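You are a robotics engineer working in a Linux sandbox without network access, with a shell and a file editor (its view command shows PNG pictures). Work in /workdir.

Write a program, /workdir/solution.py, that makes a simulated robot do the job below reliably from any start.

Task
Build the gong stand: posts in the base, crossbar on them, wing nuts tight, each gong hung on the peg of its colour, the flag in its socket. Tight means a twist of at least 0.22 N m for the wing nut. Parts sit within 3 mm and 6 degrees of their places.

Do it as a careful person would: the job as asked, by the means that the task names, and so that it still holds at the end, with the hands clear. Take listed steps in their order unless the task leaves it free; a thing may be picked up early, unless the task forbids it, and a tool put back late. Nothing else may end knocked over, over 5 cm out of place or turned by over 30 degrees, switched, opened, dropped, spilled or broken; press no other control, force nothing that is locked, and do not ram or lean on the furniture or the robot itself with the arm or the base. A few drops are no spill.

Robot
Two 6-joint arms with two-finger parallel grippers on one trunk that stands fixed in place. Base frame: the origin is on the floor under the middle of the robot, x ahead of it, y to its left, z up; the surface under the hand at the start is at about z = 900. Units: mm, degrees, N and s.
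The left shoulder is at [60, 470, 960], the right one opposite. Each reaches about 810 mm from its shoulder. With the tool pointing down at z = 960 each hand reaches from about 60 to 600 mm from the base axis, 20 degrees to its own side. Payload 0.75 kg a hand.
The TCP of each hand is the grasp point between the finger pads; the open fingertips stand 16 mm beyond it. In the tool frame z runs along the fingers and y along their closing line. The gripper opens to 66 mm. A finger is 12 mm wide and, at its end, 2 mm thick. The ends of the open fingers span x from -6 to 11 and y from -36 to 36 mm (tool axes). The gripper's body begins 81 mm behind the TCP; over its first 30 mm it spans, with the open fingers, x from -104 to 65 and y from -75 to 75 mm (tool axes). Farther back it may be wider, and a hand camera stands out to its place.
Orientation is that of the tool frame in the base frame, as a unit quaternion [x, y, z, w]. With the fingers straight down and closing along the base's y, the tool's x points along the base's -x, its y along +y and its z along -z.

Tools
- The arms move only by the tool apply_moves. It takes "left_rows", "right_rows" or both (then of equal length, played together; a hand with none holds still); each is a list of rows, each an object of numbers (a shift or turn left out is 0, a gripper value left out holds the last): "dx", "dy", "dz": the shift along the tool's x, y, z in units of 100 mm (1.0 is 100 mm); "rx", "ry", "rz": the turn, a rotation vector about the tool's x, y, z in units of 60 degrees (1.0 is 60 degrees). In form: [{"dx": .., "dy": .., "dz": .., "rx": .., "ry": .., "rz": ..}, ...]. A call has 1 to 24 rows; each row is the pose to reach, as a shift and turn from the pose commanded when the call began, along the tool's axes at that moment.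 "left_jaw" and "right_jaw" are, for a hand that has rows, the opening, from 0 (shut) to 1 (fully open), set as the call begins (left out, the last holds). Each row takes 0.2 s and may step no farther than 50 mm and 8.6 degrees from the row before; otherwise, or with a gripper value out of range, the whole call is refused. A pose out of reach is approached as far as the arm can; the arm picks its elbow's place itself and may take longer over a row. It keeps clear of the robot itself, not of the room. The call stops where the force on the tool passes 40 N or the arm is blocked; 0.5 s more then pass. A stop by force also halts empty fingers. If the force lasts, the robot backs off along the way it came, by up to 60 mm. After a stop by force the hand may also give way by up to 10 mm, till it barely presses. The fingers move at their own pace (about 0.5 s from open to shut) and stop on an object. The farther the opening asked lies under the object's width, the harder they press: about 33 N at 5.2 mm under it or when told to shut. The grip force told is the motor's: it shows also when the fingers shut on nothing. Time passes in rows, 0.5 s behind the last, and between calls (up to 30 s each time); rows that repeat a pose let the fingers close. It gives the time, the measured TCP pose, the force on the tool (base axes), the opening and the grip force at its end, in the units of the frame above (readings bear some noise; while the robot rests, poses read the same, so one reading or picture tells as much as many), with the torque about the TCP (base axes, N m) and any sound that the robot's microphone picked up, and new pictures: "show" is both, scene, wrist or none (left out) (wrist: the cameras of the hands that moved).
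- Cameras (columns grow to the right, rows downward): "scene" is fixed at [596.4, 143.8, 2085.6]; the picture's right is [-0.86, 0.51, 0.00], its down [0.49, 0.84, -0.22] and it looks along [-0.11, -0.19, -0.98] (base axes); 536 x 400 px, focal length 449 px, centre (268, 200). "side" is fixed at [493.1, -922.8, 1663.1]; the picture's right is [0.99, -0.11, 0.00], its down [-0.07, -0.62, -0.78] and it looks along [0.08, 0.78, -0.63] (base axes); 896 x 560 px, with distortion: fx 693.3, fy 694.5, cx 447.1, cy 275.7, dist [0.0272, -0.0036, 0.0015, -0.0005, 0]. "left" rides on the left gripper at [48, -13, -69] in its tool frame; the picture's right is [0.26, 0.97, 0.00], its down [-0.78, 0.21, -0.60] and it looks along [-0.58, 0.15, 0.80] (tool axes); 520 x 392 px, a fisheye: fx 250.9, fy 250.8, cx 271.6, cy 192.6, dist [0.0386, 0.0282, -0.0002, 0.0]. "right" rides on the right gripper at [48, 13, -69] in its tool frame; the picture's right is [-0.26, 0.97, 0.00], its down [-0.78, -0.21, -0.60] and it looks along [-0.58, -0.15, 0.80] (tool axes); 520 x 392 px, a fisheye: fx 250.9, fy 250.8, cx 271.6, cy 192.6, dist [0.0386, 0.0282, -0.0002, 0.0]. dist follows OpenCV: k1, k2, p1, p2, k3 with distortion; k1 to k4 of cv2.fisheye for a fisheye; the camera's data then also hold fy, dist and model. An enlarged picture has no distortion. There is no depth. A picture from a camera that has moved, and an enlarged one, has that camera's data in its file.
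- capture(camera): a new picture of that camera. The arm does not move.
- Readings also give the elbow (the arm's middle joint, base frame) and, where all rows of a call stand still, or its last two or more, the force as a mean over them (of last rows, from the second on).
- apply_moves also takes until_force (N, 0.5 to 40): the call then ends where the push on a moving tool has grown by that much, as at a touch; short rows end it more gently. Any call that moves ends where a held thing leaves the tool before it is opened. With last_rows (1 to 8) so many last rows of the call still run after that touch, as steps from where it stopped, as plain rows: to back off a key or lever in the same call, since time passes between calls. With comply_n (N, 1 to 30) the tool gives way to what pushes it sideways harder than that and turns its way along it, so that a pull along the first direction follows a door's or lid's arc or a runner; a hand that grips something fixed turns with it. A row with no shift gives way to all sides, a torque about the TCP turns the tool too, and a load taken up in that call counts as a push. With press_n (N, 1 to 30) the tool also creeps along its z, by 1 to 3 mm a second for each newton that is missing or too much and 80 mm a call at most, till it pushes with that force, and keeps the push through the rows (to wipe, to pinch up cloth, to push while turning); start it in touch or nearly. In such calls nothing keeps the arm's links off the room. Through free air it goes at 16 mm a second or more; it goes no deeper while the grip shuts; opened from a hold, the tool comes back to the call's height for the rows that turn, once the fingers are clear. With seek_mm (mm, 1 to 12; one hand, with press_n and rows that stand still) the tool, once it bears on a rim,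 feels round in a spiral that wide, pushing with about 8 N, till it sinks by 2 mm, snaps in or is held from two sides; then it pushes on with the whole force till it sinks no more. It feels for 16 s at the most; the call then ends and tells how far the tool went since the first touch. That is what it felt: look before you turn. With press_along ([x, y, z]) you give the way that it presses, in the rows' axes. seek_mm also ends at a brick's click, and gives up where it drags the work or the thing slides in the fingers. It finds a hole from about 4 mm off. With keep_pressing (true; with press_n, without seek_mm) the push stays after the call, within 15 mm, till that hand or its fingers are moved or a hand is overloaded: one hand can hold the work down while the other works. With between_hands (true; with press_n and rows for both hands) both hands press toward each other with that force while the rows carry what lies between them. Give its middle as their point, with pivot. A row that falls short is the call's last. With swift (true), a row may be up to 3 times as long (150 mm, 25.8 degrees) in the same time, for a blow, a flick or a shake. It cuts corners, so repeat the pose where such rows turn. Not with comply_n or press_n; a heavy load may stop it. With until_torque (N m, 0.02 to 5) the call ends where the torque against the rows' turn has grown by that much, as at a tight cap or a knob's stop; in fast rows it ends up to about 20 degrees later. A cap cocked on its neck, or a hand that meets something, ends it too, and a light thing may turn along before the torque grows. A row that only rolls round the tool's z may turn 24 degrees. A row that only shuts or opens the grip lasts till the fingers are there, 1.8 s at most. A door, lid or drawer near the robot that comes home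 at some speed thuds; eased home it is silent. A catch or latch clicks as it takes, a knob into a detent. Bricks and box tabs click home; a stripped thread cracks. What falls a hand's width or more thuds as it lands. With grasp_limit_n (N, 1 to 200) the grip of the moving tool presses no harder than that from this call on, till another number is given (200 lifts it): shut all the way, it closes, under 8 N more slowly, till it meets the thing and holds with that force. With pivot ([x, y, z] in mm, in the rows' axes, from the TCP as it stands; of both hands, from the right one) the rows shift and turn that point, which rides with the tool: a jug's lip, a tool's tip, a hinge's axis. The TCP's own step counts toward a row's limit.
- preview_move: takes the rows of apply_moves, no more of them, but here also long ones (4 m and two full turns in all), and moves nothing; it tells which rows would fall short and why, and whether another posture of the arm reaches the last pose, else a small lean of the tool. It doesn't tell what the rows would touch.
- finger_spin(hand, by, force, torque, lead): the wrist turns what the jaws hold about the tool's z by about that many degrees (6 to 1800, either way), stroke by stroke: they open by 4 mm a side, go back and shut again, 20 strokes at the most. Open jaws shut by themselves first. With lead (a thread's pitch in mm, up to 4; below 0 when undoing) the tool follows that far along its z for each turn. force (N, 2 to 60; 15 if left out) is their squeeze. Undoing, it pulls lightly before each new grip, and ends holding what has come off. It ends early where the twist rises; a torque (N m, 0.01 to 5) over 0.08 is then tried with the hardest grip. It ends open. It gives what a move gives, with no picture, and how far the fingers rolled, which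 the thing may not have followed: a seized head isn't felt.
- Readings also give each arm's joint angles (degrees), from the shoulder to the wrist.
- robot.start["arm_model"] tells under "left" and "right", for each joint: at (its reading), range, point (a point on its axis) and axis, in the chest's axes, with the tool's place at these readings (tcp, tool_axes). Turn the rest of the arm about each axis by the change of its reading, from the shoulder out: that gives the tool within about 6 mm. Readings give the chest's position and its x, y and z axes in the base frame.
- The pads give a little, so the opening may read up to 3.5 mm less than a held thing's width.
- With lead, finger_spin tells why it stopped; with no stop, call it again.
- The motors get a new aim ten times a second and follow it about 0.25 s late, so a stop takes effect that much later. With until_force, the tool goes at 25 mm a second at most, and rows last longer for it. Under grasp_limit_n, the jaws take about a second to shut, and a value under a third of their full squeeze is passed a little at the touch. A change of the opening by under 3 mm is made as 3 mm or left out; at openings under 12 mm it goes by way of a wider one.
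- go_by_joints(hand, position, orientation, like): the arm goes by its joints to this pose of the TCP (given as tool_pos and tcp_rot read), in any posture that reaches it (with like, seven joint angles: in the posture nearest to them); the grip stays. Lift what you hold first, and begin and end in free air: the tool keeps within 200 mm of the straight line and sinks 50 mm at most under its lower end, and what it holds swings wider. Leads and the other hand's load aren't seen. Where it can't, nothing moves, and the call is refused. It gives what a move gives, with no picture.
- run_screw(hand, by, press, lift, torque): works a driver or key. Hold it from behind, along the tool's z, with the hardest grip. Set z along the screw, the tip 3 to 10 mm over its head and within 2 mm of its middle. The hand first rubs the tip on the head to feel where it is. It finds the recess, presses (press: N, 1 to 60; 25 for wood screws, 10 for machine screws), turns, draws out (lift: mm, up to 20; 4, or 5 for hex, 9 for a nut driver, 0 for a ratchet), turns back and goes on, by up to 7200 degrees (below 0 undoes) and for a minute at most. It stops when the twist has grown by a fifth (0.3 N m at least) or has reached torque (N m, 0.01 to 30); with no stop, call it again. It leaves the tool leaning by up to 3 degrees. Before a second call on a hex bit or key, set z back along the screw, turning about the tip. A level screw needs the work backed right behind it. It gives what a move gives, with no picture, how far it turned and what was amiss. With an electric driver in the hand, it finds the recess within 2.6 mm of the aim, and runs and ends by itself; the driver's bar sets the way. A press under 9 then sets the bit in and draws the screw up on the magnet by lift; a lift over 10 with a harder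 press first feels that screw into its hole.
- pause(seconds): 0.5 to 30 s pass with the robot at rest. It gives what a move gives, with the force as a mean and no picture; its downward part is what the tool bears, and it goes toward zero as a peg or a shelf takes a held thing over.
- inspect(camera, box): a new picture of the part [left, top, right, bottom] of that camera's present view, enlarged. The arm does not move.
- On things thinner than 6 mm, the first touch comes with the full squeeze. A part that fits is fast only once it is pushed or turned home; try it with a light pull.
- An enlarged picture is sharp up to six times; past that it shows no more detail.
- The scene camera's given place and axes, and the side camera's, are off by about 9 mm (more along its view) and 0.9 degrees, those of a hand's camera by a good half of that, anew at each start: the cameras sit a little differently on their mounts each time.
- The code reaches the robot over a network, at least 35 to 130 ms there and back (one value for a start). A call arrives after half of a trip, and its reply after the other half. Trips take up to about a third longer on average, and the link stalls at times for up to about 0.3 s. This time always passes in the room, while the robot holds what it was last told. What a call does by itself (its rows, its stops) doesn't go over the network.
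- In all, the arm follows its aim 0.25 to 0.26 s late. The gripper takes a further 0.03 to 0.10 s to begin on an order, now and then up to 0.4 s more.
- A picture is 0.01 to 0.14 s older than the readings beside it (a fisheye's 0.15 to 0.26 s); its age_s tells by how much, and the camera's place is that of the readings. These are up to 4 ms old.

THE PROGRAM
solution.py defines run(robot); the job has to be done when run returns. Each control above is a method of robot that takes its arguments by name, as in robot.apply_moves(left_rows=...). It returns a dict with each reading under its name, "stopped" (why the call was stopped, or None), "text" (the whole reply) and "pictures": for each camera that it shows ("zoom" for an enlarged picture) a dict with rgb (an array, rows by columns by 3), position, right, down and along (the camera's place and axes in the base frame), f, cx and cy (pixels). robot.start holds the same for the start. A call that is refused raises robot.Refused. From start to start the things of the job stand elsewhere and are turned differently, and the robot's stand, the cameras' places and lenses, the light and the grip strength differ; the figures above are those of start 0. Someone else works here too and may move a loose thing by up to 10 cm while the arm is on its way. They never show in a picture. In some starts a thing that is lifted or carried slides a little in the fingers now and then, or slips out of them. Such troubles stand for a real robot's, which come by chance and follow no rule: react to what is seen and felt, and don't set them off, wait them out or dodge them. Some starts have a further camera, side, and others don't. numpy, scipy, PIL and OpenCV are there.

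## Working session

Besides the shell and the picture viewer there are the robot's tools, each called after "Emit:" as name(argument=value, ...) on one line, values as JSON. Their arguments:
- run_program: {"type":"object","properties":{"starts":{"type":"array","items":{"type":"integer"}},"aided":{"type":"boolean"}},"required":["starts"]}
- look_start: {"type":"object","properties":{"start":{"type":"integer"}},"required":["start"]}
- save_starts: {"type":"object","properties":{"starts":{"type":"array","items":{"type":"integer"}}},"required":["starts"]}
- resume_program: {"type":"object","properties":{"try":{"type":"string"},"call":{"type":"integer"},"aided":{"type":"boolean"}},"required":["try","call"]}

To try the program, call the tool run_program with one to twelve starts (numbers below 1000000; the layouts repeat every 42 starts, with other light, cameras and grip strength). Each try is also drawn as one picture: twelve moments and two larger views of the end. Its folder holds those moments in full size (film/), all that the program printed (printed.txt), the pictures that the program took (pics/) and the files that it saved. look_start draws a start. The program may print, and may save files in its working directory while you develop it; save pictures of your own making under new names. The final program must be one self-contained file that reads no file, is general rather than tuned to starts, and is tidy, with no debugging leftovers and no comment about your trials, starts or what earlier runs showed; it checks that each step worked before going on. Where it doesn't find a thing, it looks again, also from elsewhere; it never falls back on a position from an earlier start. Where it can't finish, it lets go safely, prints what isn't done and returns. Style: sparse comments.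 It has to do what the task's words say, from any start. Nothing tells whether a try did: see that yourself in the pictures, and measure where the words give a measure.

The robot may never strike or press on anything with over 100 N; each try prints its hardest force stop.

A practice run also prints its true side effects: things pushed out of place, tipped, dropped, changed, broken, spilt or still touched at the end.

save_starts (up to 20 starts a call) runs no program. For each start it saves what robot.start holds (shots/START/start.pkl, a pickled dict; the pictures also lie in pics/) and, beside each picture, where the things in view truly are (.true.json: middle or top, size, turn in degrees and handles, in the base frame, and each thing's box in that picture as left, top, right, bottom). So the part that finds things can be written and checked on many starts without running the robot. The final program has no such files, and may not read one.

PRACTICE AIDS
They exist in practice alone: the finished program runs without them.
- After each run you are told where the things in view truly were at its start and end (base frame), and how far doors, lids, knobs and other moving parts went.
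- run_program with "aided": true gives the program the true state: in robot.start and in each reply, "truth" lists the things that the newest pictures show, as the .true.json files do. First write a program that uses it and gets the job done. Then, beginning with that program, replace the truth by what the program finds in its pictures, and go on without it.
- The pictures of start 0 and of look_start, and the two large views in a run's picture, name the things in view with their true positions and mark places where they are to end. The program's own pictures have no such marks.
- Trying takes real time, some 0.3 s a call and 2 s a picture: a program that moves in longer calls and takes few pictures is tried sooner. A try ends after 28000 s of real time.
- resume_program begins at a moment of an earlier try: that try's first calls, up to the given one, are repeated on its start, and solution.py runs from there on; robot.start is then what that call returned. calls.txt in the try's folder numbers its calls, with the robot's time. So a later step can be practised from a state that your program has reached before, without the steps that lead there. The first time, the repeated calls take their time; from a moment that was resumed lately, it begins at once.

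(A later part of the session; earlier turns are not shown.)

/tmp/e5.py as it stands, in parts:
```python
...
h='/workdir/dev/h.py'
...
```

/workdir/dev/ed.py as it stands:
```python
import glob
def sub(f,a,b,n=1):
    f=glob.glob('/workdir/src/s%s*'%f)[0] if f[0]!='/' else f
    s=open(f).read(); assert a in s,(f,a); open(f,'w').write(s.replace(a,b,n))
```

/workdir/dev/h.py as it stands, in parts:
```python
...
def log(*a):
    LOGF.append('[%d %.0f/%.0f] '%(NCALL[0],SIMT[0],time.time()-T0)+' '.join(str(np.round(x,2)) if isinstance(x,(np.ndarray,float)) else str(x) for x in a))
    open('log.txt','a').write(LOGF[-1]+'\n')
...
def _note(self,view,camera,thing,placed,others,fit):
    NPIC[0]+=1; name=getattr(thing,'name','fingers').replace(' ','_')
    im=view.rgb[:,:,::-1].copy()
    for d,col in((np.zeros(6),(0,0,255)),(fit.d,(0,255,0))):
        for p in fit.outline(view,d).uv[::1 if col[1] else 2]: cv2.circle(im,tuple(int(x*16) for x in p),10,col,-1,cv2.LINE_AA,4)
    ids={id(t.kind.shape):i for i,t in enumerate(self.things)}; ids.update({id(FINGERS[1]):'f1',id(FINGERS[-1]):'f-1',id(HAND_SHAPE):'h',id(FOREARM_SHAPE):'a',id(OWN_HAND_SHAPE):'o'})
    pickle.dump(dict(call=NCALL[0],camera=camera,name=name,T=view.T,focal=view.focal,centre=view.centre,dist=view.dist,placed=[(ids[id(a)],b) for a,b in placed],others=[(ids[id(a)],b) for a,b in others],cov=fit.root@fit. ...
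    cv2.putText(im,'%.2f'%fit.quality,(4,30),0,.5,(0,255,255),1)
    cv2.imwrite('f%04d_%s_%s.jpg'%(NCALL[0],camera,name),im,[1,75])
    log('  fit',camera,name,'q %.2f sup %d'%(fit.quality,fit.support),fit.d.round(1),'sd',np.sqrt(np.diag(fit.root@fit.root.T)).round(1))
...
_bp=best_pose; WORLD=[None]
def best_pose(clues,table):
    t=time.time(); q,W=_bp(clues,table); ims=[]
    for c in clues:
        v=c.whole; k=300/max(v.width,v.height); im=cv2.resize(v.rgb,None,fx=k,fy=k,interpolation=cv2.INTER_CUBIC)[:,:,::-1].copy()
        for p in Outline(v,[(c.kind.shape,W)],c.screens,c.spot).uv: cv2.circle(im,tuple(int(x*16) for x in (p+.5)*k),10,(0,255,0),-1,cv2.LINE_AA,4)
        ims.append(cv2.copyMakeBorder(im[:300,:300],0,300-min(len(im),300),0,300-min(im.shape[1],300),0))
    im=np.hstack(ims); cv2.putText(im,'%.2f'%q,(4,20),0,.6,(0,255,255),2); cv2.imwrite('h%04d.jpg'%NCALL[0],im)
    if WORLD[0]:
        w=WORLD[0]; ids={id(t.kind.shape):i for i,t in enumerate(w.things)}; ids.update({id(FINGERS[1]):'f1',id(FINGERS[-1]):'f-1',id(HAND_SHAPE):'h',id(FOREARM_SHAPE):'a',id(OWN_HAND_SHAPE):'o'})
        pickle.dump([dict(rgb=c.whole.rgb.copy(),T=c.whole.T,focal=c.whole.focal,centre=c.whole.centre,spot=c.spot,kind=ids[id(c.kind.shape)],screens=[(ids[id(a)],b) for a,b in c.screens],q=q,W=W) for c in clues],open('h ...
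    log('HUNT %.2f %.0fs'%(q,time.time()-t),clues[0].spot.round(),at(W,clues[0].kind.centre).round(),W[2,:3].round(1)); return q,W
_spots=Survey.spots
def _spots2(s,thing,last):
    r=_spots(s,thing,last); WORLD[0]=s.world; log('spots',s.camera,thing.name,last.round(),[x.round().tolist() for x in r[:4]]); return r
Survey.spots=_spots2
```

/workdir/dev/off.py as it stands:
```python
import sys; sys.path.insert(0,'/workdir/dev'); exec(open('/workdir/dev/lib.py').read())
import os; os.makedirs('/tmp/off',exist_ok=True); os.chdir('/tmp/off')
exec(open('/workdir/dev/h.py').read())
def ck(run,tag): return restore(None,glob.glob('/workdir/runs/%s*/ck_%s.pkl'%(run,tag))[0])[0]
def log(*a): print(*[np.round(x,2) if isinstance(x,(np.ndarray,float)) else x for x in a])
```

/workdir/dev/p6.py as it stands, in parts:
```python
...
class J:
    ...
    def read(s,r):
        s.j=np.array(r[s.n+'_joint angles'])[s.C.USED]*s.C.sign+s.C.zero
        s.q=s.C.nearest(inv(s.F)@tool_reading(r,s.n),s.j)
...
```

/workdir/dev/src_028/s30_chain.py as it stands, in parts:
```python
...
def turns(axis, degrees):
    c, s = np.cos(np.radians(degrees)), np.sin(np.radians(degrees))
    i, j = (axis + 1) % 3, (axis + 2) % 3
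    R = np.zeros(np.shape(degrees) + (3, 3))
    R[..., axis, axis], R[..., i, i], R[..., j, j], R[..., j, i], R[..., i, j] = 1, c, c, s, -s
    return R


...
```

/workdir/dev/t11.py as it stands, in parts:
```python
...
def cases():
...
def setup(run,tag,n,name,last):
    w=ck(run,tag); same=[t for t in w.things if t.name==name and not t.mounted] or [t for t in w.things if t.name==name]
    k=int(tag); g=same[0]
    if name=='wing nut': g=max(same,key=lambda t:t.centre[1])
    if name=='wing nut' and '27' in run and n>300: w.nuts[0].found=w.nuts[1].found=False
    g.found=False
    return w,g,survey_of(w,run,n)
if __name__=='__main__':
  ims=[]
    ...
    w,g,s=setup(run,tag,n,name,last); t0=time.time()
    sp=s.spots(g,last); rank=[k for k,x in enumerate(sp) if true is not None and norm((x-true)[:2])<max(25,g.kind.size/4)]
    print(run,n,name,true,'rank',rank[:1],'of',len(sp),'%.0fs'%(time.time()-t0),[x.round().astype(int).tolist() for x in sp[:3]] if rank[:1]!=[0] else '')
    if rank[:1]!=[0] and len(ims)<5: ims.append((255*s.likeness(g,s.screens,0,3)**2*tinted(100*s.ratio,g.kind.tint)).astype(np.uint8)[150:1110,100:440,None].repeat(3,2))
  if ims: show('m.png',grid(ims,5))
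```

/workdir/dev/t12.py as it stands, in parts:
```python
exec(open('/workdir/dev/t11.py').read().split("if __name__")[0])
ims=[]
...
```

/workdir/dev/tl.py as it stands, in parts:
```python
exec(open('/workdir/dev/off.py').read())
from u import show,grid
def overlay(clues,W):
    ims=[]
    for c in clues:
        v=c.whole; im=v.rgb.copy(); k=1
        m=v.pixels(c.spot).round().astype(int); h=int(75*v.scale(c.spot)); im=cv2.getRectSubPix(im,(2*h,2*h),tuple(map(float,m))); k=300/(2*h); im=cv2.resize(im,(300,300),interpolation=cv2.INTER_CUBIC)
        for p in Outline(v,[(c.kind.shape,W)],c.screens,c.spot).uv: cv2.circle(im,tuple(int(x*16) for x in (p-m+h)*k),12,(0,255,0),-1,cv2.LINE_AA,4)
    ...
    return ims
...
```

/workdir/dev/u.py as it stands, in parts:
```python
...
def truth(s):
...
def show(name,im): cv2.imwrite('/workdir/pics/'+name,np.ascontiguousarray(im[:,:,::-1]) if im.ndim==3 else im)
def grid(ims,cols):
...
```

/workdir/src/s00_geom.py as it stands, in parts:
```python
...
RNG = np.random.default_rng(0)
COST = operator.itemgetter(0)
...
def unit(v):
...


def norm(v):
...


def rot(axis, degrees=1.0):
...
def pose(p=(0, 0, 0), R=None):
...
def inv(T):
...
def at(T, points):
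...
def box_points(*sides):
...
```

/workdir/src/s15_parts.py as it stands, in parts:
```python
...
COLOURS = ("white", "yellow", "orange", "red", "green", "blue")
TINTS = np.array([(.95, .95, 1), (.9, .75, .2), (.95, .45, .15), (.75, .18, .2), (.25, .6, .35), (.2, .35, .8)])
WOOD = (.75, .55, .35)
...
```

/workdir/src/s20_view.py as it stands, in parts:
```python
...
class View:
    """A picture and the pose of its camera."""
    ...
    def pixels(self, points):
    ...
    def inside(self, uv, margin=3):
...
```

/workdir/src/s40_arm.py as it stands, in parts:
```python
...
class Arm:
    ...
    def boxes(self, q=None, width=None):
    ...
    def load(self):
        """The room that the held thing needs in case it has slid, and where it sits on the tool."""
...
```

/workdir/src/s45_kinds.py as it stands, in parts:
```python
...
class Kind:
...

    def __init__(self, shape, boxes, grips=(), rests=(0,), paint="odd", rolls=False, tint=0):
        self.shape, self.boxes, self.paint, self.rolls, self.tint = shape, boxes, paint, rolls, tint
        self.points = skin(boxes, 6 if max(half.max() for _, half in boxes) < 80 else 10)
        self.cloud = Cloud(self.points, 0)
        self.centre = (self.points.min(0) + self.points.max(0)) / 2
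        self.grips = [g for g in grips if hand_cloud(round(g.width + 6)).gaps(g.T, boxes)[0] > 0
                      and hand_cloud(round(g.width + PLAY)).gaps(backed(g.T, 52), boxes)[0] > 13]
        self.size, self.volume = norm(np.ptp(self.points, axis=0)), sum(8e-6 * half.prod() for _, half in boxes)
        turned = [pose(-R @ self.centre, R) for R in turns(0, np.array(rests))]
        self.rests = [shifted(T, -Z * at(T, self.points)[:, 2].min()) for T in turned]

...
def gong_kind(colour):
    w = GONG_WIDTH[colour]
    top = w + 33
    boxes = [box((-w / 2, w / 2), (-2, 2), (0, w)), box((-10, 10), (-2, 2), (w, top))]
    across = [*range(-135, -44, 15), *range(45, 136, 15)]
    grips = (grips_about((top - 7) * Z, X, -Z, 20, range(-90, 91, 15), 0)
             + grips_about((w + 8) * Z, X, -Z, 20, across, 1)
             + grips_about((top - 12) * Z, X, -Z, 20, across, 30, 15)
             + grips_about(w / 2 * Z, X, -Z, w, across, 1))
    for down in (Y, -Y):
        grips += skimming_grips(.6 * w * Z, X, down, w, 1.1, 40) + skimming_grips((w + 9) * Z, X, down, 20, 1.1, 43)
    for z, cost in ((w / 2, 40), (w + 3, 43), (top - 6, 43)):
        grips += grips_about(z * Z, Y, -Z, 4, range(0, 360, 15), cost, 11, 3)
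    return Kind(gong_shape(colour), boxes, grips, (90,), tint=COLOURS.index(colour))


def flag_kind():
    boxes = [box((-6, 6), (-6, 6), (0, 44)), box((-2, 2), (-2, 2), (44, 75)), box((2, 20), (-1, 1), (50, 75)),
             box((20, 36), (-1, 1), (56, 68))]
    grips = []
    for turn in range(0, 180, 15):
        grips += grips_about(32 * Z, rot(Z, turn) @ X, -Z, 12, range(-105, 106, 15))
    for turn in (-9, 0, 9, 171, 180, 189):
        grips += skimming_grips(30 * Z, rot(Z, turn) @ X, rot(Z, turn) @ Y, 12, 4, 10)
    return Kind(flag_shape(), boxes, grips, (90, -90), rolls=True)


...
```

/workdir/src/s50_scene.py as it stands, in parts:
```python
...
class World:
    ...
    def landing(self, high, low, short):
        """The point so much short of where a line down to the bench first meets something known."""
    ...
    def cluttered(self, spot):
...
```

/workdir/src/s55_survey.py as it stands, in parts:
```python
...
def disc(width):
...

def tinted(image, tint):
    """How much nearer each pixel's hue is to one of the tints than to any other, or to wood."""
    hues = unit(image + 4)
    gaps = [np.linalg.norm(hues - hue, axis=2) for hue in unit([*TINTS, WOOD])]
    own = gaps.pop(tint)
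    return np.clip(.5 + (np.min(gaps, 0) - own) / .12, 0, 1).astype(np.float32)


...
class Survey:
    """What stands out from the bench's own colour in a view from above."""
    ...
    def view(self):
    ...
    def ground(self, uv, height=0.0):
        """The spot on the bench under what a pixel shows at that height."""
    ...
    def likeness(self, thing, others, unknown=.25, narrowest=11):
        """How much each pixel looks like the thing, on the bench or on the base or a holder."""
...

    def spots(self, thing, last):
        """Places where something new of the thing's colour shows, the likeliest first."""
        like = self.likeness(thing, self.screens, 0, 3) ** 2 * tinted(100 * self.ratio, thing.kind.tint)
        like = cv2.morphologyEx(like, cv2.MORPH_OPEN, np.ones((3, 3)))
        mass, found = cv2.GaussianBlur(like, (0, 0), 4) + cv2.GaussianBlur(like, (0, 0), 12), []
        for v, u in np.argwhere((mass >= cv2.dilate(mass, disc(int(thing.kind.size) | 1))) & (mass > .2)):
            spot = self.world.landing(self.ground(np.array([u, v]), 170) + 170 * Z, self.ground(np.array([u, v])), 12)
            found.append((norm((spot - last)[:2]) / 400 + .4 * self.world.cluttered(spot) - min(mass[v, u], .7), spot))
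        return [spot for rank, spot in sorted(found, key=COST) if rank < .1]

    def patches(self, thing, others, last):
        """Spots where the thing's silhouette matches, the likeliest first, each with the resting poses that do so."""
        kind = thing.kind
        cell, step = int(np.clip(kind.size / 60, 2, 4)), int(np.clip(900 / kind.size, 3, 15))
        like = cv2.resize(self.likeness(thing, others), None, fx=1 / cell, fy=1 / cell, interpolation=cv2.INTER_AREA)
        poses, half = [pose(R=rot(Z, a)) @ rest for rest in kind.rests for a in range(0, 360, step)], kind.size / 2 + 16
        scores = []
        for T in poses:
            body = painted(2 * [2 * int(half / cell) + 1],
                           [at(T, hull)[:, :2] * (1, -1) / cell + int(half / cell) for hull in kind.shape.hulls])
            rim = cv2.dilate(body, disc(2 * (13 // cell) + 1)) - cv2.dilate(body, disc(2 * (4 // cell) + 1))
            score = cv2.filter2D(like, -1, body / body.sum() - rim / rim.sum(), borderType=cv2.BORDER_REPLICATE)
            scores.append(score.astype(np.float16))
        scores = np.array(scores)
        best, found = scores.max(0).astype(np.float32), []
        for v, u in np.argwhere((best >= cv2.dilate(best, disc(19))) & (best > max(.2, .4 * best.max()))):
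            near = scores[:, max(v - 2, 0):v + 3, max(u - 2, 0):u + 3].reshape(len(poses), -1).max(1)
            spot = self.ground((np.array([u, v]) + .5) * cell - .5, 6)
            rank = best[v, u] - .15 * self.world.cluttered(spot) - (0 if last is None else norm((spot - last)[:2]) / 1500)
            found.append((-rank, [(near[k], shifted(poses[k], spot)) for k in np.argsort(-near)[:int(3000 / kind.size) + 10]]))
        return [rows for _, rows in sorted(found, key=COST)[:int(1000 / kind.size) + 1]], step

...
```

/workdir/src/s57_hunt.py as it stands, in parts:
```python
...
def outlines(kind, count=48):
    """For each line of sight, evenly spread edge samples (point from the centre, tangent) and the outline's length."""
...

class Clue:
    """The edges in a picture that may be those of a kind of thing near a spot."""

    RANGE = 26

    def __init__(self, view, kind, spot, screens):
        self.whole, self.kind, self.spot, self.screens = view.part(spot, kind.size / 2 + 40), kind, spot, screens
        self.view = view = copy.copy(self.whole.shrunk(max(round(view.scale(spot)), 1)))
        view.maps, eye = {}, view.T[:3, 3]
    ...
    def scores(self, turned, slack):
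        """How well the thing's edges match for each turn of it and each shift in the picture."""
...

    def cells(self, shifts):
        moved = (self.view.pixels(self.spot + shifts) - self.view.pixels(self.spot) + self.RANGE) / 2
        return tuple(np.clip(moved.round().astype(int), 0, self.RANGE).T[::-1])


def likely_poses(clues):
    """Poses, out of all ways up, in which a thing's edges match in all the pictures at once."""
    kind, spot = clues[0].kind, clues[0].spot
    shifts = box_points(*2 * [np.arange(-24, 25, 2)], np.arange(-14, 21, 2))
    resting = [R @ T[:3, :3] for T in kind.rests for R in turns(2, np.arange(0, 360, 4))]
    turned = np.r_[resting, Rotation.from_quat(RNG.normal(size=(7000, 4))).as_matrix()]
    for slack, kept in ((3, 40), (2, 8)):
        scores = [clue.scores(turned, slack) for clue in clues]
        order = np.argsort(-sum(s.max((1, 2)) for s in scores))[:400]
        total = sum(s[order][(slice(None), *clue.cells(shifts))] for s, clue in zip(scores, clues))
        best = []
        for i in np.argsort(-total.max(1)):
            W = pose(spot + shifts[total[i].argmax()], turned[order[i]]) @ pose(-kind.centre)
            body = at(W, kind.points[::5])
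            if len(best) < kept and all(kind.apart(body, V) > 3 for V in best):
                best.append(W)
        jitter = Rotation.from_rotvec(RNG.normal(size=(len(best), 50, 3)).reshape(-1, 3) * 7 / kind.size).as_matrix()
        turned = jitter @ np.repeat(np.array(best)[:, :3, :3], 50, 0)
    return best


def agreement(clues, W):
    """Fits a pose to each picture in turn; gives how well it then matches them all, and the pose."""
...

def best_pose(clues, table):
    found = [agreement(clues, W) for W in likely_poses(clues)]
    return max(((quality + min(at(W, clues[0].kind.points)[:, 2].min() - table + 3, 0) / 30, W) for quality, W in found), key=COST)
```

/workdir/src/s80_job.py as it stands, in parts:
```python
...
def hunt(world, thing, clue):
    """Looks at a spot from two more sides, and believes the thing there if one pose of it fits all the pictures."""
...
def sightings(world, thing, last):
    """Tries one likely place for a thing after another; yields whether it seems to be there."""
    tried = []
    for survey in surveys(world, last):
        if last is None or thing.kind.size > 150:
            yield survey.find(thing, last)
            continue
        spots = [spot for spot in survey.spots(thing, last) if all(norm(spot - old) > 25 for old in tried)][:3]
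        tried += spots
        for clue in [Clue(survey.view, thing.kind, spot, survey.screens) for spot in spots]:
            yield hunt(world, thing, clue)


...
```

```bash
cd /workdir/dev; cat > /tmp/e2.py <<'EOF'
from ed import sub
sub('55','''def tinted(image, tint):
    """How much nearer each pixel's hue is to one of the tints than to any other, or to wood."""
    hues = unit(image + 4)
    gaps = [np.linalg.norm(hues - hue, axis=2) for hue in unit([*TINTS, WOOD])]
    own = gaps.pop(tint)
    return np.clip(.5 + (np.min(gaps, 0) - own) / .12, 0, 1).astype(np.float32)
''','''def tinted(image, colours):
    """How much nearer each pixel's hue is to one of the colours than to any other, or to wood."""
    hues, own = unit(image + 4), np.isin(COLOURS + ("wood",), colours)
    gaps = np.array([np.linalg.norm(hues - hue, axis=2) for hue in unit([*TINTS, WOOD])], np.float32)
    return np.clip(.5 + (gaps[~own].min(0) - gaps[own].min(0)) / .12, 0, 1)
''')
s=open('/workdir/src/s55_survey.py').read()
a=s.index('    def spots(self'); b=s.index('    def patches(self')
s=s[:a]+'''    def clues(self, thing, last, tried):
        """Where something new of the thing's colour and shape shows, and where it fell; the likeliest first."""
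        world, kind = self.world, thing.kind
        like = self.likeness(thing, self.screens, 0, 3) ** 2 * tinted(100 * self.ratio, kind.colours)
        like = cv2.morphologyEx(like, cv2.MORPH_OPEN, np.ones((3, 3)))
        mass = cv2.GaussianBlur(like, (0, 0), 4) + cv2.GaussianBlur(like, (0, 0), 12)
        worth = np.minimum(mass, .7) + cv2.dilate(cv2.morphologyEx(like, cv2.MORPH_OPEN, disc(13)), disc(17))
        spots = [(-.2, world.landing(last + 10 * Z, np.r_[last[:2], world.table], 12))]
        for uv in np.argwhere((mass >= cv2.dilate(mass, disc(int(kind.size) | 1))) & (mass > .2))[:, ::-1]:
            spot = world.landing(self.ground(uv, 170) + 170 * Z, self.ground(uv), 12)
            spots.append((norm((spot - last)[:2]) / 800 + .3 * world.cluttered(spot) - worth[uv[1], uv[0]] / 2, spot))
        clues = []
        for rank, spot in sorted(spots, key=COST):
            if len(clues) < 8 and rank < .2 and self.view.inside(self.view.pixels(spot), 10) and all(
                    norm(spot - old) > 22 for old in tried + [clue.spot for _, clue in clues]):
                clue = Clue(self.view, kind, spot, self.screens)
                clues.append((rank - clue.promise(), clue))
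        return [clue for _, clue in sorted(clues, key=COST)]

'''+s[b:]
open('/workdir/src/s55_survey.py','w').write(s)
sub('45','rolls=False, tint=0):','rolls=False, colours=("white",)):')
sub('45','self.shape, self.boxes, self.paint, self.rolls, self.tint = shape, boxes, paint, rolls, tint','self.shape, self.boxes, self.paint, self.rolls, self.colours = shape, boxes, paint, rolls, colours')
sub('45','tint=COLOURS.index(colour))','colours=(colour,))')
sub('45','(90, -90), rolls=True)','(90, -90), rolls=True, colours=("white", "red"))')
sub('57','kind.tint)','kind.colours)')
sub('57','''class Clue:''','''def ways_up(kind, count):
    """Turns of a thing: those in which it can rest on the level, and so many at random."""
    resting = [R @ T[:3, :3] for T in kind.rests for R in turns(2, np.arange(0, 360, 4))]
    return np.r_[resting, Rotation.from_quat(RNG.normal(size=(count, 4))).as_matrix()]


class Clue:''')
sub('57','''    def cells(self, shifts):''','''    def promise(self):
        """How well the thing fits this picture alone, from 0 to 1."""
        best = self.scores(ways_up(self.kind, 1200), 2)[:, 8:-8, 8:-8].max()
        return best / (48 * 175 * np.sqrt(outlines(self.kind)[1].mean()))

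    def cells(self, shifts):''')
sub('57','''    resting = [R @ T[:3, :3] for T in kind.rests for R in turns(2, np.arange(0, 360, 4))]
    turned = np.r_[resting, Rotation.from_quat(RNG.normal(size=(7000, 4))).as_matrix()]
    for slack''','''    turned = ways_up(kind, 7000)
    for slack''')
s=open('/workdir/src/s57_hunt.py').read()
a=s.index('def best_pose')
s=s[:a]+'''def best_pose(clues, table):
    """The pose that fits best, also tried end for end and upside down, and how well it does."""
    def rated(W):
        quality, W = agreement(clues, W)
        return quality + min(at(W, kind.points)[:, 2].min() - table + 3, 0) / 30, W

    kind = clues[0].kind
    best, body = max(map(rated, likely_poses(clues)), key=COST), kind.boxes[0][0]
    return max(best, *(rated(best[1] @ body @ pose(R=rot(axis, 180)) @ inv(body)) for axis in (X, Y, Z)), key=COST)
'''
open('/workdir/src/s57_hunt.py','w').write(s)
sub('80','''        spots = [spot for spot in survey.spots(thing, last) if all(norm(spot - old) > 25 for old in tried)][:3]
        tried += spots
        for clue in [Clue(survey.view, thing.kind, spot, survey.screens) for spot in spots]:
            yield hunt(world, thing, clue)
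''','''        for clue in survey.clues(thing, last, tried)[:4 if survey.camera == "scene" else 2]:
            tried.append(clue.spot)
            yield hunt(world, thing, clue)
''')
sub('/workdir/dev/h.py','''_spots=Survey.spots
def _spots2(s,thing,last):
    r=_spots(s,thing,last); WORLD[0]=s.world; log('spots',s.camera,thing.name,last.round(),[x.round().tolist() for x in r[:4]]); return r
Survey.spots=_spots2''','''_spots=Survey.clues
def _spots2(s,thing,last,tried):
    r=_spots(s,thing,last,tried); WORLD[0]=s.world; log('spots',s.camera,thing.name,last.round(),[x.spot.round().tolist() for x in r[:4]]); return r
Survey.clues=_spots2''')
sub('/workdir/dev/h.py',"im=view.rgb[:,:,::-1].copy()","im=view.rgb[:,:,::-1].astype(np.uint8)")
sub('/workdir/dev/t11.py',"sp=s.spots(g,last);","sp=[c.spot for c in _spots(s,g,last,[])];")
sub('/workdir/dev/t11.py',"g.kind.tint","g.kind.colours")
EOF
PYTHONPATH=. python3 /tmp/e2.py; cat lib.py; export OMP_NUM_THREADS=1 OPENBLAS_NUM_THREADS=1; time python3 t11.py 2>&1 | tail -60
```

```text
import glob as _g, os as _os
for _f in sorted(_g.glob('/workdir/src/s*.py')):
    exec(compile(open(_f).read(),_f,'exec'))
from u import start, truth, loadpic, show, grid, pickle, json, glob
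def draw(view,placed,others=(),k=2,col=(0,255,0),im=None,crop=None):
    im=cv2.resize(view.rgb,None,fx=k,fy=k,interpolation=cv2.INTER_CUBIC) if im is None else im
    o=Outline(view,placed,others,np.zeros(3))
    for p,n,s in zip(o.uv,o.normal,o.sign):
        c=(p+.5)*k-.5; t=n[::-1]*(1,-1)*1.5
        cv2.line(im,tuple(int(x*16) for x in c-t),tuple(int(x*16) for x in c+t),col,1,cv2.LINE_AA,4)
        if s and crop=='sign': cv2.line(im,tuple(int(x*16) for x in c),tuple(int(x*16) for x in c+n*s*4),(255,0,0),1,cv2.LINE_AA,4)
    return im
def rays(v,uv):
    d=(np.asarray(uv,float)-v.centre)/v.focal
    if v.dist is None: p=np.concatenate([d,np.ones_like(d[...,:1])],-1)
    else:
        b=np.linalg.norm(d,axis=-1,keepdims=True); t=b.copy()
        for _ in range(12): t=b/(1+sum(k*t**(2*i+2) for i,k in enumerate(v.dist)))
        p=np.concatenate([d/b*np.sin(t),np.cos(t)],-1)
    return unit(p)@v.T[:3,:3].T
def tool_of(d,h): return pose(d[h+'_tool_pos'],Rotation.from_quat(d[h+'_tcp_rot']).as_matrix())
031_start21 620 red gong [358. 377. 912.] rank [0] of 2 1s 
031_start21 711 white gong [439. 327. 918.] rank [0] of 8 2s 
031_start21 804 blue gong [376. -33. 900.] rank [0] of 3 1s 
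031_start21 843 blue gong [343. -81. 902.] rank [0] of 3 1s 
031_start21 1062 flag [ 481. -218.  929.] rank [0] of 4 2s 
031_start21 1099 flag [ 478. -205.  929.] rank [0] of 8 3s 
031_start21 1155 flag [354. 111. 905.] rank [0] of 8 3s 
031_start21 1184 flag [357. 110. 905.] rank [0] of 8 3s 
031_start22 340 blue gong [415. -65. 910.] rank [0] of 2 1s 
031_start22 501 red gong [381. -34. 902.] rank [0] of 2 1s 
031_start22 540 red gong [344.  -9. 901.] rank [0] of 1 1s 
031_start23 295 blue gong [413. 123. 901.] rank [0] of 2 1s 
031_start23 470 red gong [408.  37. 902.] rank [0] of 2 1s 
031_start23 665 orange gong [479. 290. 933.] rank [] of 1 1s [[474, 225, 927]]
031_start23 773 flag None rank [] of 7 3s [[536, -107, 911], [448, 18, 912], [487, -56, 1045]]
031_start23 901 flag None rank [] of 6 3s [[536, -107, 911], [447, 17, 912], [487, -56, 1045]]
031_start23 1011 flag None rank [] of 8 3s [[487, -56, 1045], [448, 21, 912], [462, -99, 920]]
031_start23 1112 flag None rank [] of 8 3s [[487, -56, 1045], [449, 25, 912], [472, -178, 911]]
031_start24 290 red gong [412. 244. 917.] rank [0] of 2 1s 
031_start24 461 blue gong [394. 136. 927.] rank [1] of 3 1s [[393, 162, 928], [393, 117, 912], [600, -215, 912]]
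031_start24 553 orange gong [462. 192. 930.] rank [0] of 1 1s 
031_start24 676 green gong [ 501. -160.  910.] rank [0] of 3 1s 
031_start24 711 green gong [ 469. -161.  906.] rank [0] of 2 1s 
031_start24 804 yellow gong [ 465. -180.  901.] rank [0] of 2 1s 
031_start24 841 yellow gong [ 423. -169.  902.] rank [0] of 1 1s 
031_start24 956 flag [ 452. -349.  903.] rank [0] of 4 2s 
031_start25 106 post [444.  36. 914.] rank [0] of 2 2s 
031_start25 213 post [ 433. -220.  919.] rank [0] of 3 3s 
031_start25 396 wing nut [ 393. -105.  907.] rank [0] of 8 2s 
031_start25 473 wing nut [392. -82. 907.] rank [0] of 8 2s 
031_start25 507 wing nut [414. -93. 908.] rank [0] of 8 2s 
031_start25 581 wing nut [399. -57. 908.] rank [0] of 8 2s 
031_start26 113 post [327. 125. 908.] rank [0] of 2 2s 
031_start26 214 post [ 423. -389.  908.] rank [] of 2 2s [[455, -433, 912], [458, -319, 912]]
031_start26 446 post [ 424. -228.  918.] rank [0] of 6 3s 
031_start27 275 wing nut [557.  48. 916.] rank [0] of 8 2s 
031_start27 316 wing nut [ 360. -420.  908.] rank [0] of 8 2s 
031_start27 408 wing nut [ 361. -419.  909.] rank [0] of 8 2s 
031_start28 117 post [325. -54. 921.] rank [0] of 3 2s 
031_start28 388 wing nut [456. 113. 908.] rank [0] of 8 2s 
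031_start28 445 wing nut [449.  90. 907.] rank [0] of 8 2s 
031_start28 489 wing nut [ 475. -397.  908.] rank [0] of 8 3s 
real	2m38.806s
user	2m32.468s
sys	0m4.674s
```

```bash
cd /workdir/dev; cat > /tmp/t.py <<'EOF'
exec(open('/workdir/dev/t11.py').read().split("if __name__")[0])
ims=[]
for run,tag,n,name,last,true in cases():
    if (run[-2:],n) not in (('26',214),('23',665),('23',773),('25',213)): continue
    w,g,s=setup(run,tag,n,name,last)
    c=true if true is not None else last
    like=(255*s.likeness(g,s.screens,0,3)**2*tinted(100*s.ratio,g.kind.colours)).astype(np.uint8)[...,None].repeat(3,2)
    m=s.view.pixels(c)
    for im in (s.view.rgb.copy(),like):
        for x in _spots(s,g,last,[])[:3]: cv2.circle(im,tuple(s.view.pixels(x.spot).astype(int).tolist()),3,(255,0,0),-1)
        ims.append(cv2.getRectSubPix(im,(260,260),tuple(map(float,m))))
    print(run,n,last,true)
show('m.png',grid(ims,4))
EOF
python3 /tmp/t.py; grep -n "spots\|HUNT\|refind\|TROUBLE" ../runs/031_start23/log.txt | sed -n 8,20p
```

```text
031_start23 665 [474. 225. 996.] [479. 290. 933.]
031_start23 773 [ 487.  -56. 1103.] None
031_start25 213 [ 485. -245. 1011.] [ 433. -220.  919.]
031_start26 214 [ 458. -319. 1027.] [ 423. -389.  908.]
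379:[470 833/1497] spots scene red gong [ 460.   27. 1080.] [[416.0, 40.0, 912.0]]
380:[475 848/1514] HUNT 0.84 5s [416.  40. 912.] [408.  37. 901.] [ 0.  1. -0.]
385:[478 863/1528] refind 63.1s  red gong None [408.  37. 902.]
514:[649 1127/1959] TROUBLE Slipped the orange gong slipped from the left hand review<send<_send2<_send4<play<follow<travel<go<enter<hang_gong<attempt<attempt 
517:[665 1145/1983] spots scene orange gong [474. 225. 996.] []
518:[667 1153/1989] spots left orange gong [474. 225. 996.] []
519:[669 1156/1994] spots left orange gong [474. 225. 996.] []
520:[671 1160/1999] spots left orange gong [474. 225. 996.] []
521:[673 1164/2005] spots left orange gong [474. 225. 996.] []
522:[675 1168/2011] spots left orange gong [474. 225. 996.] [[478.0, 315.0, 927.0]]
523:[680 1182/2030] HUNT 0.69 7s [478. 315. 927.] [479. 291. 933.] [-1. -0.  0.]
530:[684 1193/2044] refind 82.2s  orange gong None [479. 290. 933.]
576:[757 1316/2203] TROUBLE Slipped the flag slipped from the right hand review<send<_send2<_send4<play<follow<travel<go<enter<set_flag<attempt<attempt 
```

View /workdir/pics/m.png

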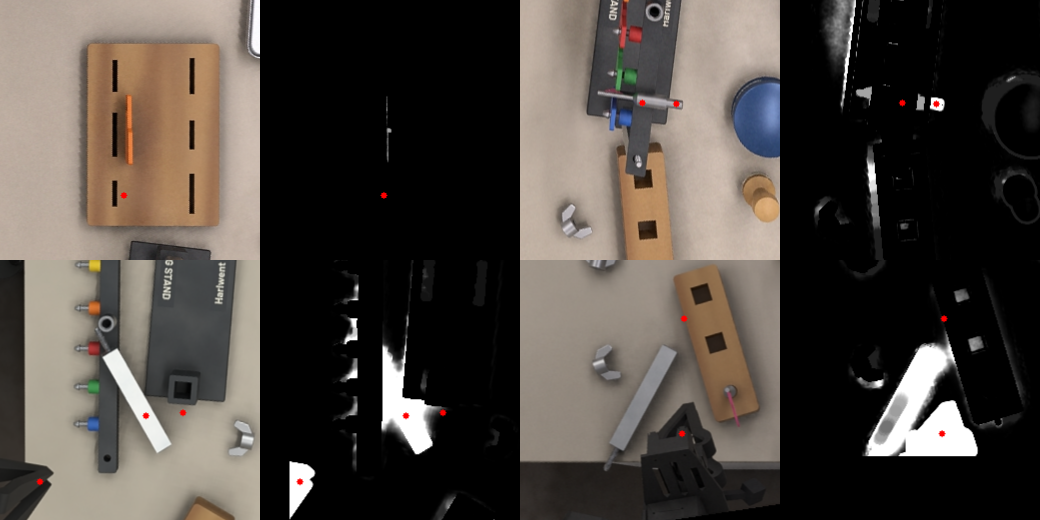

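```bash
cd /workdir/dev; cat > /tmp/e3.py <<'EOF'
from ed import sub
sub('55','''        for uv in np.argwhere((mass >= cv2.dilate(mass, disc(int(kind.size) | 1))) & (mass > .2))[:, ::-1]:
            spot = world.landing(self.ground(uv, 170) + 170 * Z, self.ground(uv), 12)
            spots.append((norm((spot - last)[:2]) / 800 + .3 * world.cluttered(spot) - worth[uv[1], uv[0]] / 2, spot))
''','''        blobs, pixels = cv2.connectedComponents(np.uint8(mass > .2))[1], np.indices(like.shape)[::-1]
        for v, u in np.argwhere((mass >= cv2.dilate(mass, disc(int(kind.size) | 1))) & (mass > .2)):
            blob = (blobs == blobs[v, u]) & (np.hypot(pixels[0] - u, pixels[1] - v) < .7 * kind.size)
            uv = np.average(pixels[:, blob], 1, like[blob] ** 2 + 1e-6)
            spot = world.landing(self.ground(uv, 170) + 170 * Z, self.ground(uv), 12)
            spots.append((norm((spot - last)[:2]) / 800 + .3 * world.cluttered(spot) - worth[v, u] / 2, spot))
''')
sub('/workdir/dev/t11.py',"    print(run,n,name,true,'rank',rank[:1],","    print(run,n,name,true,'rank',rank[:1],[round(norm((sp[k]-true)[:2])) for k in rank[:1]],")
EOF
PYTHONPATH=. python3 /tmp/e3.py; export OMP_NUM_THREADS=1 OPENBLAS_NUM_THREADS=1; (python3 t11.py gong > /tmp/o1 2>&1 &) ; python3 t11.py post nut flag > /tmp/o2 2>&1; sleep 5; cut -c1-120 /tmp/o1 /tmp/o2 | sed 's/031_start//'
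```

```text
21 620 red gong [358. 377. 912.] rank [0] [2] of 2 1s 
21 711 white gong [439. 327. 918.] rank [0] [9] of 8 3s 
21 804 blue gong [376. -33. 900.] rank [0] [5] of 3 1s 
21 843 blue gong [343. -81. 902.] rank [0] [3] of 3 1s 
22 340 blue gong [415. -65. 910.] rank [0] [18] of 2 1s 
22 501 red gong [381. -34. 902.] rank [0] [10] of 2 1s 
22 540 red gong [344.  -9. 901.] rank [0] [10] of 1 1s 
23 295 blue gong [413. 123. 901.] rank [0] [4] of 2 1s 
23 470 red gong [408.  37. 902.] rank [0] [6] of 2 1s 
23 665 orange gong [479. 290. 933.] rank [] [] of 1 1s [[474, 225, 927]]
24 290 red gong [412. 244. 917.] rank [0] [13] of 2 1s 
24 461 blue gong [394. 136. 927.] rank [0] [7] of 3 1s 
24 553 orange gong [462. 192. 930.] rank [0] [6] of 1 1s 
24 676 green gong [ 501. -160.  910.] rank [0] [12] of 3 1s 
24 711 green gong [ 469. -161.  906.] rank [0] [2] of 2 1s 
24 804 yellow gong [ 465. -180.  901.] rank [0] [9] of 2 1s 
24 841 yellow gong [ 423. -169.  902.] rank [0] [4] of 1 1s 
21 1062 flag [ 481. -218.  929.] rank [0] [4] of 4 2s 
21 1099 flag [ 478. -205.  929.] rank [0] [7] of 8 3s 
21 1155 flag [354. 111. 905.] rank [0] [20] of 8 3s 
21 1184 flag [357. 110. 905.] rank [0] [16] of 8 3s 
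23 773 flag None rank [] [] of 7 3s [[487, -56, 1045], [533, -107, 911], [449, 14, 912]]
23 901 flag None rank [] [] of 6 3s [[533, -107, 911], [449, 13, 912], [487, -56, 1045]]
23 1011 flag None rank [] [] of 8 3s [[449, 17, 912], [487, -56, 1045], [472, -187, 911]]
23 1112 flag None rank [] [] of 8 3s [[449, 20, 912], [487, -56, 1045], [530, -98, 911]]
24 956 flag [ 452. -349.  903.] rank [0] [11] of 4 2s 
25 106 post [444.  36. 914.] rank [0] [5] of 2 7s 
25 213 post [ 433. -220.  919.] rank [0] [23] of 3 8s 
25 396 wing nut [ 393. -105.  907.] rank [0] [2] of 8 2s 
25 473 wing nut [392. -82. 907.] rank [0] [1] of 8 2s 
25 507 wing nut [414. -93. 908.] rank [0] [15] of 8 2s 
25 581 wing nut [399. -57. 908.] rank [0] [1] of 8 2s 
26 113 post [327. 125. 908.] rank [0] [10] of 2 2s 
26 214 post [ 423. -389.  908.] rank [0] [29] of 2 2s 
26 446 post [ 424. -228.  918.] rank [0] [7] of 8 3s 
27 275 wing nut [557.  48. 916.] rank [0] [1] of 8 2s 
27 316 wing nut [ 360. -420.  908.] rank [0] [9] of 8 2s 
27 408 wing nut [ 361. -419.  909.] rank [0] [8] of 8 2s 
28 117 post [325. -54. 921.] rank [0] [9] of 3 2s 
28 388 wing nut [456. 113. 908.] rank [0] [1] of 8 6s 
28 445 wing nut [449.  90. 907.] rank [0] [1] of 8 7s 
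28 489 wing nut [ 475. -397.  908.] rank [0] [9] of 7 12s 
```

```bash
cd /workdir/dev; cat kinsim.py c3.py c2.py; grep -n "TROUBLE\|STEP\|RAKE\|plan\|refind" ../runs/031_start28/log.txt | sed -n 1,80p | cut -c1-220
```

```text
# kinematic stand-in for the robot: tests planning and routing only
exec(open('/workdir/dev/off.py').read())
import numpy as np
EXPECT={}; STROKES=collections.Counter(); ROWS=[0]; NR=np.random.default_rng(1)
def _send(self,aims,jaw=None,**how):
    ROWS[0]+=len(aims)+2.5
    if jaw is not None: self.width=max(jaw,EXPECT.pop('w',0)) if jaw==0 else jaw
    self.aim=aims[-1]; self.joints.read=self.aim+(NR.normal(size=6)*.05 if jaw is None else 0); self.joints.nudge(0); self.wrench=np.zeros(6)
Arm.send=_send
Arm.lag=lambda s,q,w:np.zeros(6)
Arm.go_by_joints=lambda s,q:s.send([q])
_obs=World.observe; World.note=lambda *a:None
World.look=lambda s,c,things,*a,**k:[True]*len(things)
World.picture=lambda *a,**k:None
World.observe=lambda *a,**k:True
_co=close_on
def close_on(arm,thing,grip): EXPECT['w']=grip.width-.7; _co(arm,thing,grip)
_to=take_over
def take_over(arm,thing):
    _to(arm,thing); P=arm.W@pose((4.5,0,10)); d=NR.normal(size=6)*(.6,0,.6,.5,1.2,.5)
    thing.T=inv(arm.W)@P@twist(d,0*Z)@inv(P)@thing.W
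def turn_fork(arm,fork,span):
    arm.play(arm.path_through([fork(a) for a in np.linspace(0,span,30)[1:]]),touching=True)
    STROKES[arm.name]+=1
    if STROKES[arm.name]%3==0:
        n=min(arm.world.nuts,key=lambda n:norm(n.centre-arm.W[:3,3])); n.T[2,3]=126.5; return span-40,True
    return span,False
pull_tight=lambda arm,c:(10,.5)
_rel=Seat.release
def release(s,*a):
    s.thing.T=inv(s.arm.W)@shifted(s.goal(),-Z*3.2*('gong' in s.thing.name)); _rel(s,*a)
Seat.probe=lambda s:None
Seat.doubts=lambda s:[(0,X)]
Seat.release=release
def world_of(s):
    class Rb: start=start(s)
    w=World(Rb); T=truth(s); w.robot=None
    from_truth(w,T); w.pegs=dict(zip(COLOURS,PEGS))
    for t in w.things: t.fade(0); t.loosen(6*[.01])
    v=w.whole['scene']
    for t in 2*[w.base,w.bar,w.gong_holder,w.post_holder]:
        t.loosen((.5,.5,.1,.1,.1,.5)); _obs(w,v,'scene',t,least=.35)
    v.T=w.cameras['scene'].W
    World.picture=lambda *a,**k:v
    global top_view
    def tv(world,camera):
        (x0,x1),(y0,y1)=AREA; x,y=np.meshgrid(np.arange(x0,x1),np.arange(y1,y0,-1)); uv=v.pixels(np.dstack([x,y,np.full(x.shape,900.)])); eye=v.T[:3,3]
        return View(dict(rgb=np.clip(v.sample(uv),1,255)*v.inside(uv,0)[...,None],f=eye[2]-900,position=eye,cx=eye[0]-x0+.5,cy=y1-eye[1]+.5,right=X,down=-Y,along=-Z))
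    top_view=tv; sv=Survey(w); w.rim=sv.outline()
    own=[t for t in w.things]
    w.clutter=[b for b in sv.clutter() if b[0][0,3]>w.base.centre[0]+30 and min(t.kind.cloud.gaps(t.W,[b])[0] for t in own)>8]
    World.picture=lambda *a,**k:None
    clear_view(w)
    return w
LINES=[]
def log(*a): LINES.append(' '.join(str(np.round(x,2)) if isinstance(x,(np.ndarray,float)) else str(x) for x in a))
def job(w,tag,k0=0):
    if not hasattr(w,'first') or w.first is None: w.first=None; w.rim=np.r_[w.rim,[(1,0,-w.base.centre[0]-35)]]
    b0=w.base.W.copy(); out=[]; t0=time.time(); ROWS[0]=0; STROKES.clear()
    global TRIES; TRIES=3; ORDER.clear(); LINES.clear(); failed=False
    try: build(w,stages_of(w))
    except Exception as e: failed=True; checkpoint(w,'%s_fail'%tag); LINES.append('TROUBLE '+repr(e))
    for l in LINES:
        if l.startswith('STEP'): out.append(l.split()[1])
        for key,c in (('pass_to','h'),('put_down','r'),('draw_near','d'),('RAKE','k')):
            if l.startswith(key): out[-1]+=c
        if l.startswith('TROUBLE'): out[-1]+='['+l[16:230 if 'BUG' in l else 70]+']'
    if failed: out.append('FAIL')
    print(tag,' '.join(o for o in out if not o.isdigit()),'| cpu %.0f move %.0f base %.0f %.0f'%(time.time()-t0,ROWS[0]*.2,norm((w.base.W-b0)[:3,3]),angle(w.base.W[:3,0],b0[:3,0])),flush=True)
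if __name__=='__main__':
    for s in sys.argv[1:]:
        job(ck(s,'0') if '_' in s else world_of(int(s)),s)
exec(open('c2.py').read().split("if __name__")[0])
def plot(w):
    v=w.whole['scene']; (x0,x1),(y0,y1)=AREA; x,y=np.meshgrid(np.arange(x0,x1),np.arange(y1,y0,-1)); im=v.sample(v.pixels(np.dstack([x,y,np.full(x.shape,900.)]))).astype(np.uint8).copy()
    def bx(b,c):
        T,h=b; p=at(T,box_points(*zip(-h,h)))[:,:2]; cv2.polylines(im,[cv2.convexHull(np.c_[p[:,0]-x0,y1-p[:,1]].astype(np.int32))],True,c,1)
    for b in w.clutter: bx(b,(255,0,0) if b[1][2]>40 else (255,255,0))
    for t in w.things:
        for b in t.boxes: bx(b,(0,255,0))
    return np.rot90(im)
if __name__=='__main__':
    show('m.png',grid([plot(restore(None,'/tmp/off/ck_%s.pkl'%t)[0] if not t.startswith('0') else ck(*t.split(':'))) for t in sys.argv[1:]],1))
exec(open('off.py').read())
def why(w,thing,goals,way,lift):
    boxes=w.fixed_boxes([thing]); kind=thing.kind
    print(thing.name,thing.W[:3].round(1).tolist(),[a.held and a.held.name for a in w.arms],'goal',goals[0][:3,3].round())
    for arm in w.arms:
        f=holds(arm,thing.W,lift,kind.grips,boxes,PLAY); f0=holds(arm,thing.W,lift,kind.grips,boxes[:1],PLAY)
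        l=[h for g in goals for h in holds(arm,g,way,kind.grips,boxes,6)]; l0=[h for g in goals for h in holds(arm,g,way,kind.grips,boxes[:1],6)]
        def d(hs):
            o={}
            for h in hs:
                k=(round(h.grip.T[2,3]+11*h.grip.T[2,2]+4.5*h.grip.T[2,0]),)
                o.setdefault(k,set()).add(round(np.degrees(np.arctan2(h.grip.T[1,2],-h.grip.T[2,2]))/15)*15)
            return {k:sorted(v) for k,v in o.items()}
        print(arm.name,'first',d(f),'\n   free',d(f0),'\n   last',d(l),'\n   free',d(l0))
def ok(tag): return restore(None,'/tmp/off/ck_%s.pkl'%tag)[0]
def why_gong(w,c):
    bar=w.bar; why(w,w.gongs[c],[bar.W@p for p in turned((w.pegs[c],-25,7-GONG_WIDTH[c]-16),180)],-29*bar.W[:3,1],35*Z)
def why_nut(w,k):
    n=[n for n in sorted(w.nuts,key=lambda n:-n.centre[1]) if not n.mounted][0]
    why(w,n,[w.posts[k].W@p for p in turned(132*Z,15)],23*Z,35*Z)
if __name__=='__main__':
    why_gong(ok('5_7'),'blue'); why_nut(ok('2_3'),0)
107:[77 184/325] STEP 0 a post in the base
108:[77 184/327] plan 1.9s post ('right', 4.2, array([ 0. ,  0.9, -0.5]), array([  0., -10.,  66.])) ('right', 3.7, array([ 0. ,  0.9, -0.5]), array([  0., -10.,  66.]))
113:[93 222/374] plan 1.6s post ('right', 0.0, array([ 0. ,  0.9, -0.5]), array([ -0., -10.,  66.])) ('right', 3.2, array([ 0. ,  0.9, -0.5]), array([ -0., -10.,  66.]))
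115:[97 231/390] TROUBLE Slipped the post slipped from the right hand review<send<_send2<_send4<play<follow<travel<go<enter<set_post<attempt<attempt 
116:[97 231/390] STEP 0 a post in the base
126:[127 284/489] refind 94.9s  post None [325. -54. 921.]
127:[127 284/491] plan 2.0s post ('right', 7.1, array([ 0. , -0.9, -0.5]), array([ 0., 10., 66.])) ('right', 3.1, array([ 0. , -0.9, -0.5]), array([ 0., 10., 66.]))
132:[141 303/526] plan 1.3s post ('right', 0.0, array([-0. , -0.9, -0.5]), array([ 0., 10., 68.])) ('right', 2.9, array([-0. , -0.9, -0.5]), array([ 0., 10., 68.]))
173:[182 361/658] STEP 1 a post in the base
174:[182 361/659] plan 1.2s post ('right', 4.0, array([ 0. ,  0.9, -0.5]), array([  0., -10.,  66.])) ('right', 3.2, array([ 0. ,  0.9, -0.5]), array([  0., -10.,  66.]))
179:[194 383/692] plan 1.0s post ('right', 0.0, array([ 0. ,  0.9, -0.5]), array([-0., -9., 65.])) ('right', 2.7, array([ 0. ,  0.9, -0.5]), array([-0., -9., 65.]))
213:[234 435/823] TROUBLE Trouble the post sticks push_home<set_post<attempt<attempt 
214:[234 435/823] STEP 1 a post in the base
215:[234 435/825] plan 1.2s post ('right', 0.0, array([ 0. ,  0.9, -0.3]), array([-0., -7., 63.])) ('left', 28.1, array([ 0. , -0.9, -0.5]), array([ 0., 12., 93.]))
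223:[258 485/935] plan 1.0s post ('left', 0.0, array([ 0. , -0.9, -0.5]), array([ 0., 14., 95.])) ('left', 9.6, array([ 0. , -0.9, -0.5]), array([ 0., 14., 95.]))
258:[300 547/1071] STEP 2 the crossbar on the posts
259:[300 547/1071] plan 0.4s crossbar ('right', 7.5, array([-0.3,  0. , -0.9]), array([17.,  0., 18.])) ('right', 6.9, array([-0.3,  0. , -0.9]), array([17.,  0., 18.]))
264:[315 580/1117] plan 0.1s crossbar ('right', 0.0, array([-0.3, -0. , -0.9]), array([16., -0., 17.])) ('right', 3.9, array([-0.3, -0. , -0.9]), array([16., -0., 17.]))
319:[352 612/1217] STEP 3 a wing nut on its stud
320:[352 612/1225] plan 8.1s wing nut ('right', 6.4, array([ 0., -1., -0.]), array([ 0., 10., 14.])) ('right', 6.4, array([ 0., -1., -0.]), array([ 0., 10., 14.]))
325:[362 636/1263] plan 8.3s wing nut ('right', 0.0, array([-0., -1.,  0.]), array([ 0.,  9., 13.])) ('right', 6.5, array([-0., -1.,  0.]), array([ 0.,  9., 13.]))
327:[367 659/1294] TROUBLE Slipped the wing nut slipped from the right hand review<send<_send2<_send4<play<follow<travel<go<enter<start_nut<attempt<attempt 
328:[367 659/1294] STEP 3 a wing nut on its stud
341:[416 777/1474] refind 178.2s  wing nut None [456. 113. 908.]
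342:[416 777/1484] plan 10.0s wing nut
343:[416 777/1494] plan 9.9s wing nut
344:[416 777/1494] RAKE wing nut [456. 113. 908.]
346:[425 813/1533] TROUBLE Lost the wing nut is not where it was thought to be rake<rake<bring<fetch<start_nut<attempt<attempt 
347:[425 813/1533] STEP 3 a wing nut on its stud
356:[458 881/1638] refind 104.5s  wing nut None [449.  90. 907.]
357:[458 881/1646] plan 7.8s wing nut
358:[458 881/1653] plan 7.7s wing nut
359:[458 881/1653] RAKE wing nut [449.  90. 907.]
360:[458 881/1657] TROUBLE Trouble no hand gets at the wing nut rake<rake<bring<fetch<start_nut<attempt<attempt 
361:[458 881/1657] STEP 4 a wing nut on its stud
362:[458 881/1665] plan 7.6s wing nut
363:[458 881/1673] plan 8.3s wing nut
364:[458 881/1673] RAKE wing nut [ 480. -408.  908.]
366:[468 926/1730] TROUBLE Lost the wing nut is not where it was thought to be rake<rake<bring<fetch<start_nut<attempt<attempt 
367:[468 926/1730] STEP 4 a wing nut on its stud
376:[499 985/1815] refind 84.5s  wing nut None [ 475. -397.  908.]
377:[499 985/1822] plan 7.0s wing nut
378:[499 985/1828] plan 6.6s wing nut
379:[499 985/1828] RAKE wing nut [ 475. -397.  908.]
380:[499 985/1840] TROUBLE Trouble no hand gets at the wing nut rake<rake<bring<fetch<start_nut<attempt<attempt 
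381:[499 985/1840] STEP 4 a wing nut on its stud
382:[499 985/1846] plan 5.9s wing nut
383:[499 985/1853] plan 6.6s wing nut
384:[499 985/1853] RAKE wing nut [ 475. -397.  908.]
385:[499 985/1866] TROUBLE Trouble no hand gets at the wing nut rake<rake<bring<fetch<start_nut<attempt<attempt 
386:[499 985/1866] STEP 3 a wing nut on its stud
387:[499 985/1875] plan 8.7s wing nut
388:[499 985/1884] plan 8.6s wing nut
389:[499 985/1884] RAKE wing nut [450.  90. 907.]
390:[499 985/1888] TROUBLE Trouble no hand gets at the wing nut rake<rake<bring<fetch<start_nut<attempt<attempt 
391:[499 985/1888] STEP 3 a wing nut on its stud
392:[499 985/1897] plan 9.0s wing nut
393:[499 985/1909] plan 11.5s wing nut
394:[499 985/1909] RAKE wing nut [450.  90. 907.]
395:[499 985/1915] TROUBLE Trouble no hand gets at the wing nut rake<rake<bring<fetch<start_nut<attempt<attempt 
```

```bash
cd /workdir/dev; export OMP_NUM_THREADS=1 OPENBLAS_NUM_THREADS=1; cat > /tmp/t.py <<'EOF'
exec(open('/workdir/dev/tl.py').read())
w=ck('031_start28','3')
p=pickle.load(open(sorted(glob.glob('/workdir/runs/031_start28/top*.pkl'))[0],'rb')); v=View(p); k=3
c=np.array([480,-380,900.]); m=v.pixels(c)
im=cv2.resize(cv2.getRectSubPix(v.rgb,(300,300),tuple(map(float,m))),None,fx=k,fy=k,interpolation=cv2.INTER_CUBIC)
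def bx(b,col):
    T,h=b; P=at(T,box_points(*zip(-h,h))); P[:,2]=900; cv2.polylines(im,[cv2.convexHull(((v.pixels(P)-m+150)*k).astype(np.int32))],True,col,1)
for b in w.clutter: bx(b,{25:(255,255,0),62:(255,128,0),110:(255,0,0),170:(255,0,255)}[round(2*b[1][2])])
for t in w.things:
    for b in t.boxes: bx(b,(0,255,0))
show('m.png',im)
print([(t['name'],t['centre'],t['size']) for t in truth(28) if 'gong' not in t['name']])
EOF
python3 /tmp/t.py
```

```text
[('square post', [423.0, -242.0, 974.0], [16.0, 16.0, 138.0]), ('square post', [427.0, -292.0, 974.0], [16.0, 16.0, 138.0]), ('crossbar', [278.0, -64.0, 914.0], [300.0, 44.0, 28.0]), ('wind flag', [433.0, -358.0, 942.0], [42.0, 12.0, 75.0]), ('wing nut', [276.0, -253.0, 908.0], [36.0, 17.0, 23.0]), ('wing nut', [482.0, -406.0, 908.0], [36.0, 17.0, 23.0]), ('post holder', [427.0, -292.0, 912.0], [150.0, 45.0, 24.0]), ('wax tin lid', [525.0, -170.0, 919.0], [74.0, 74.0, 8.0])]
```

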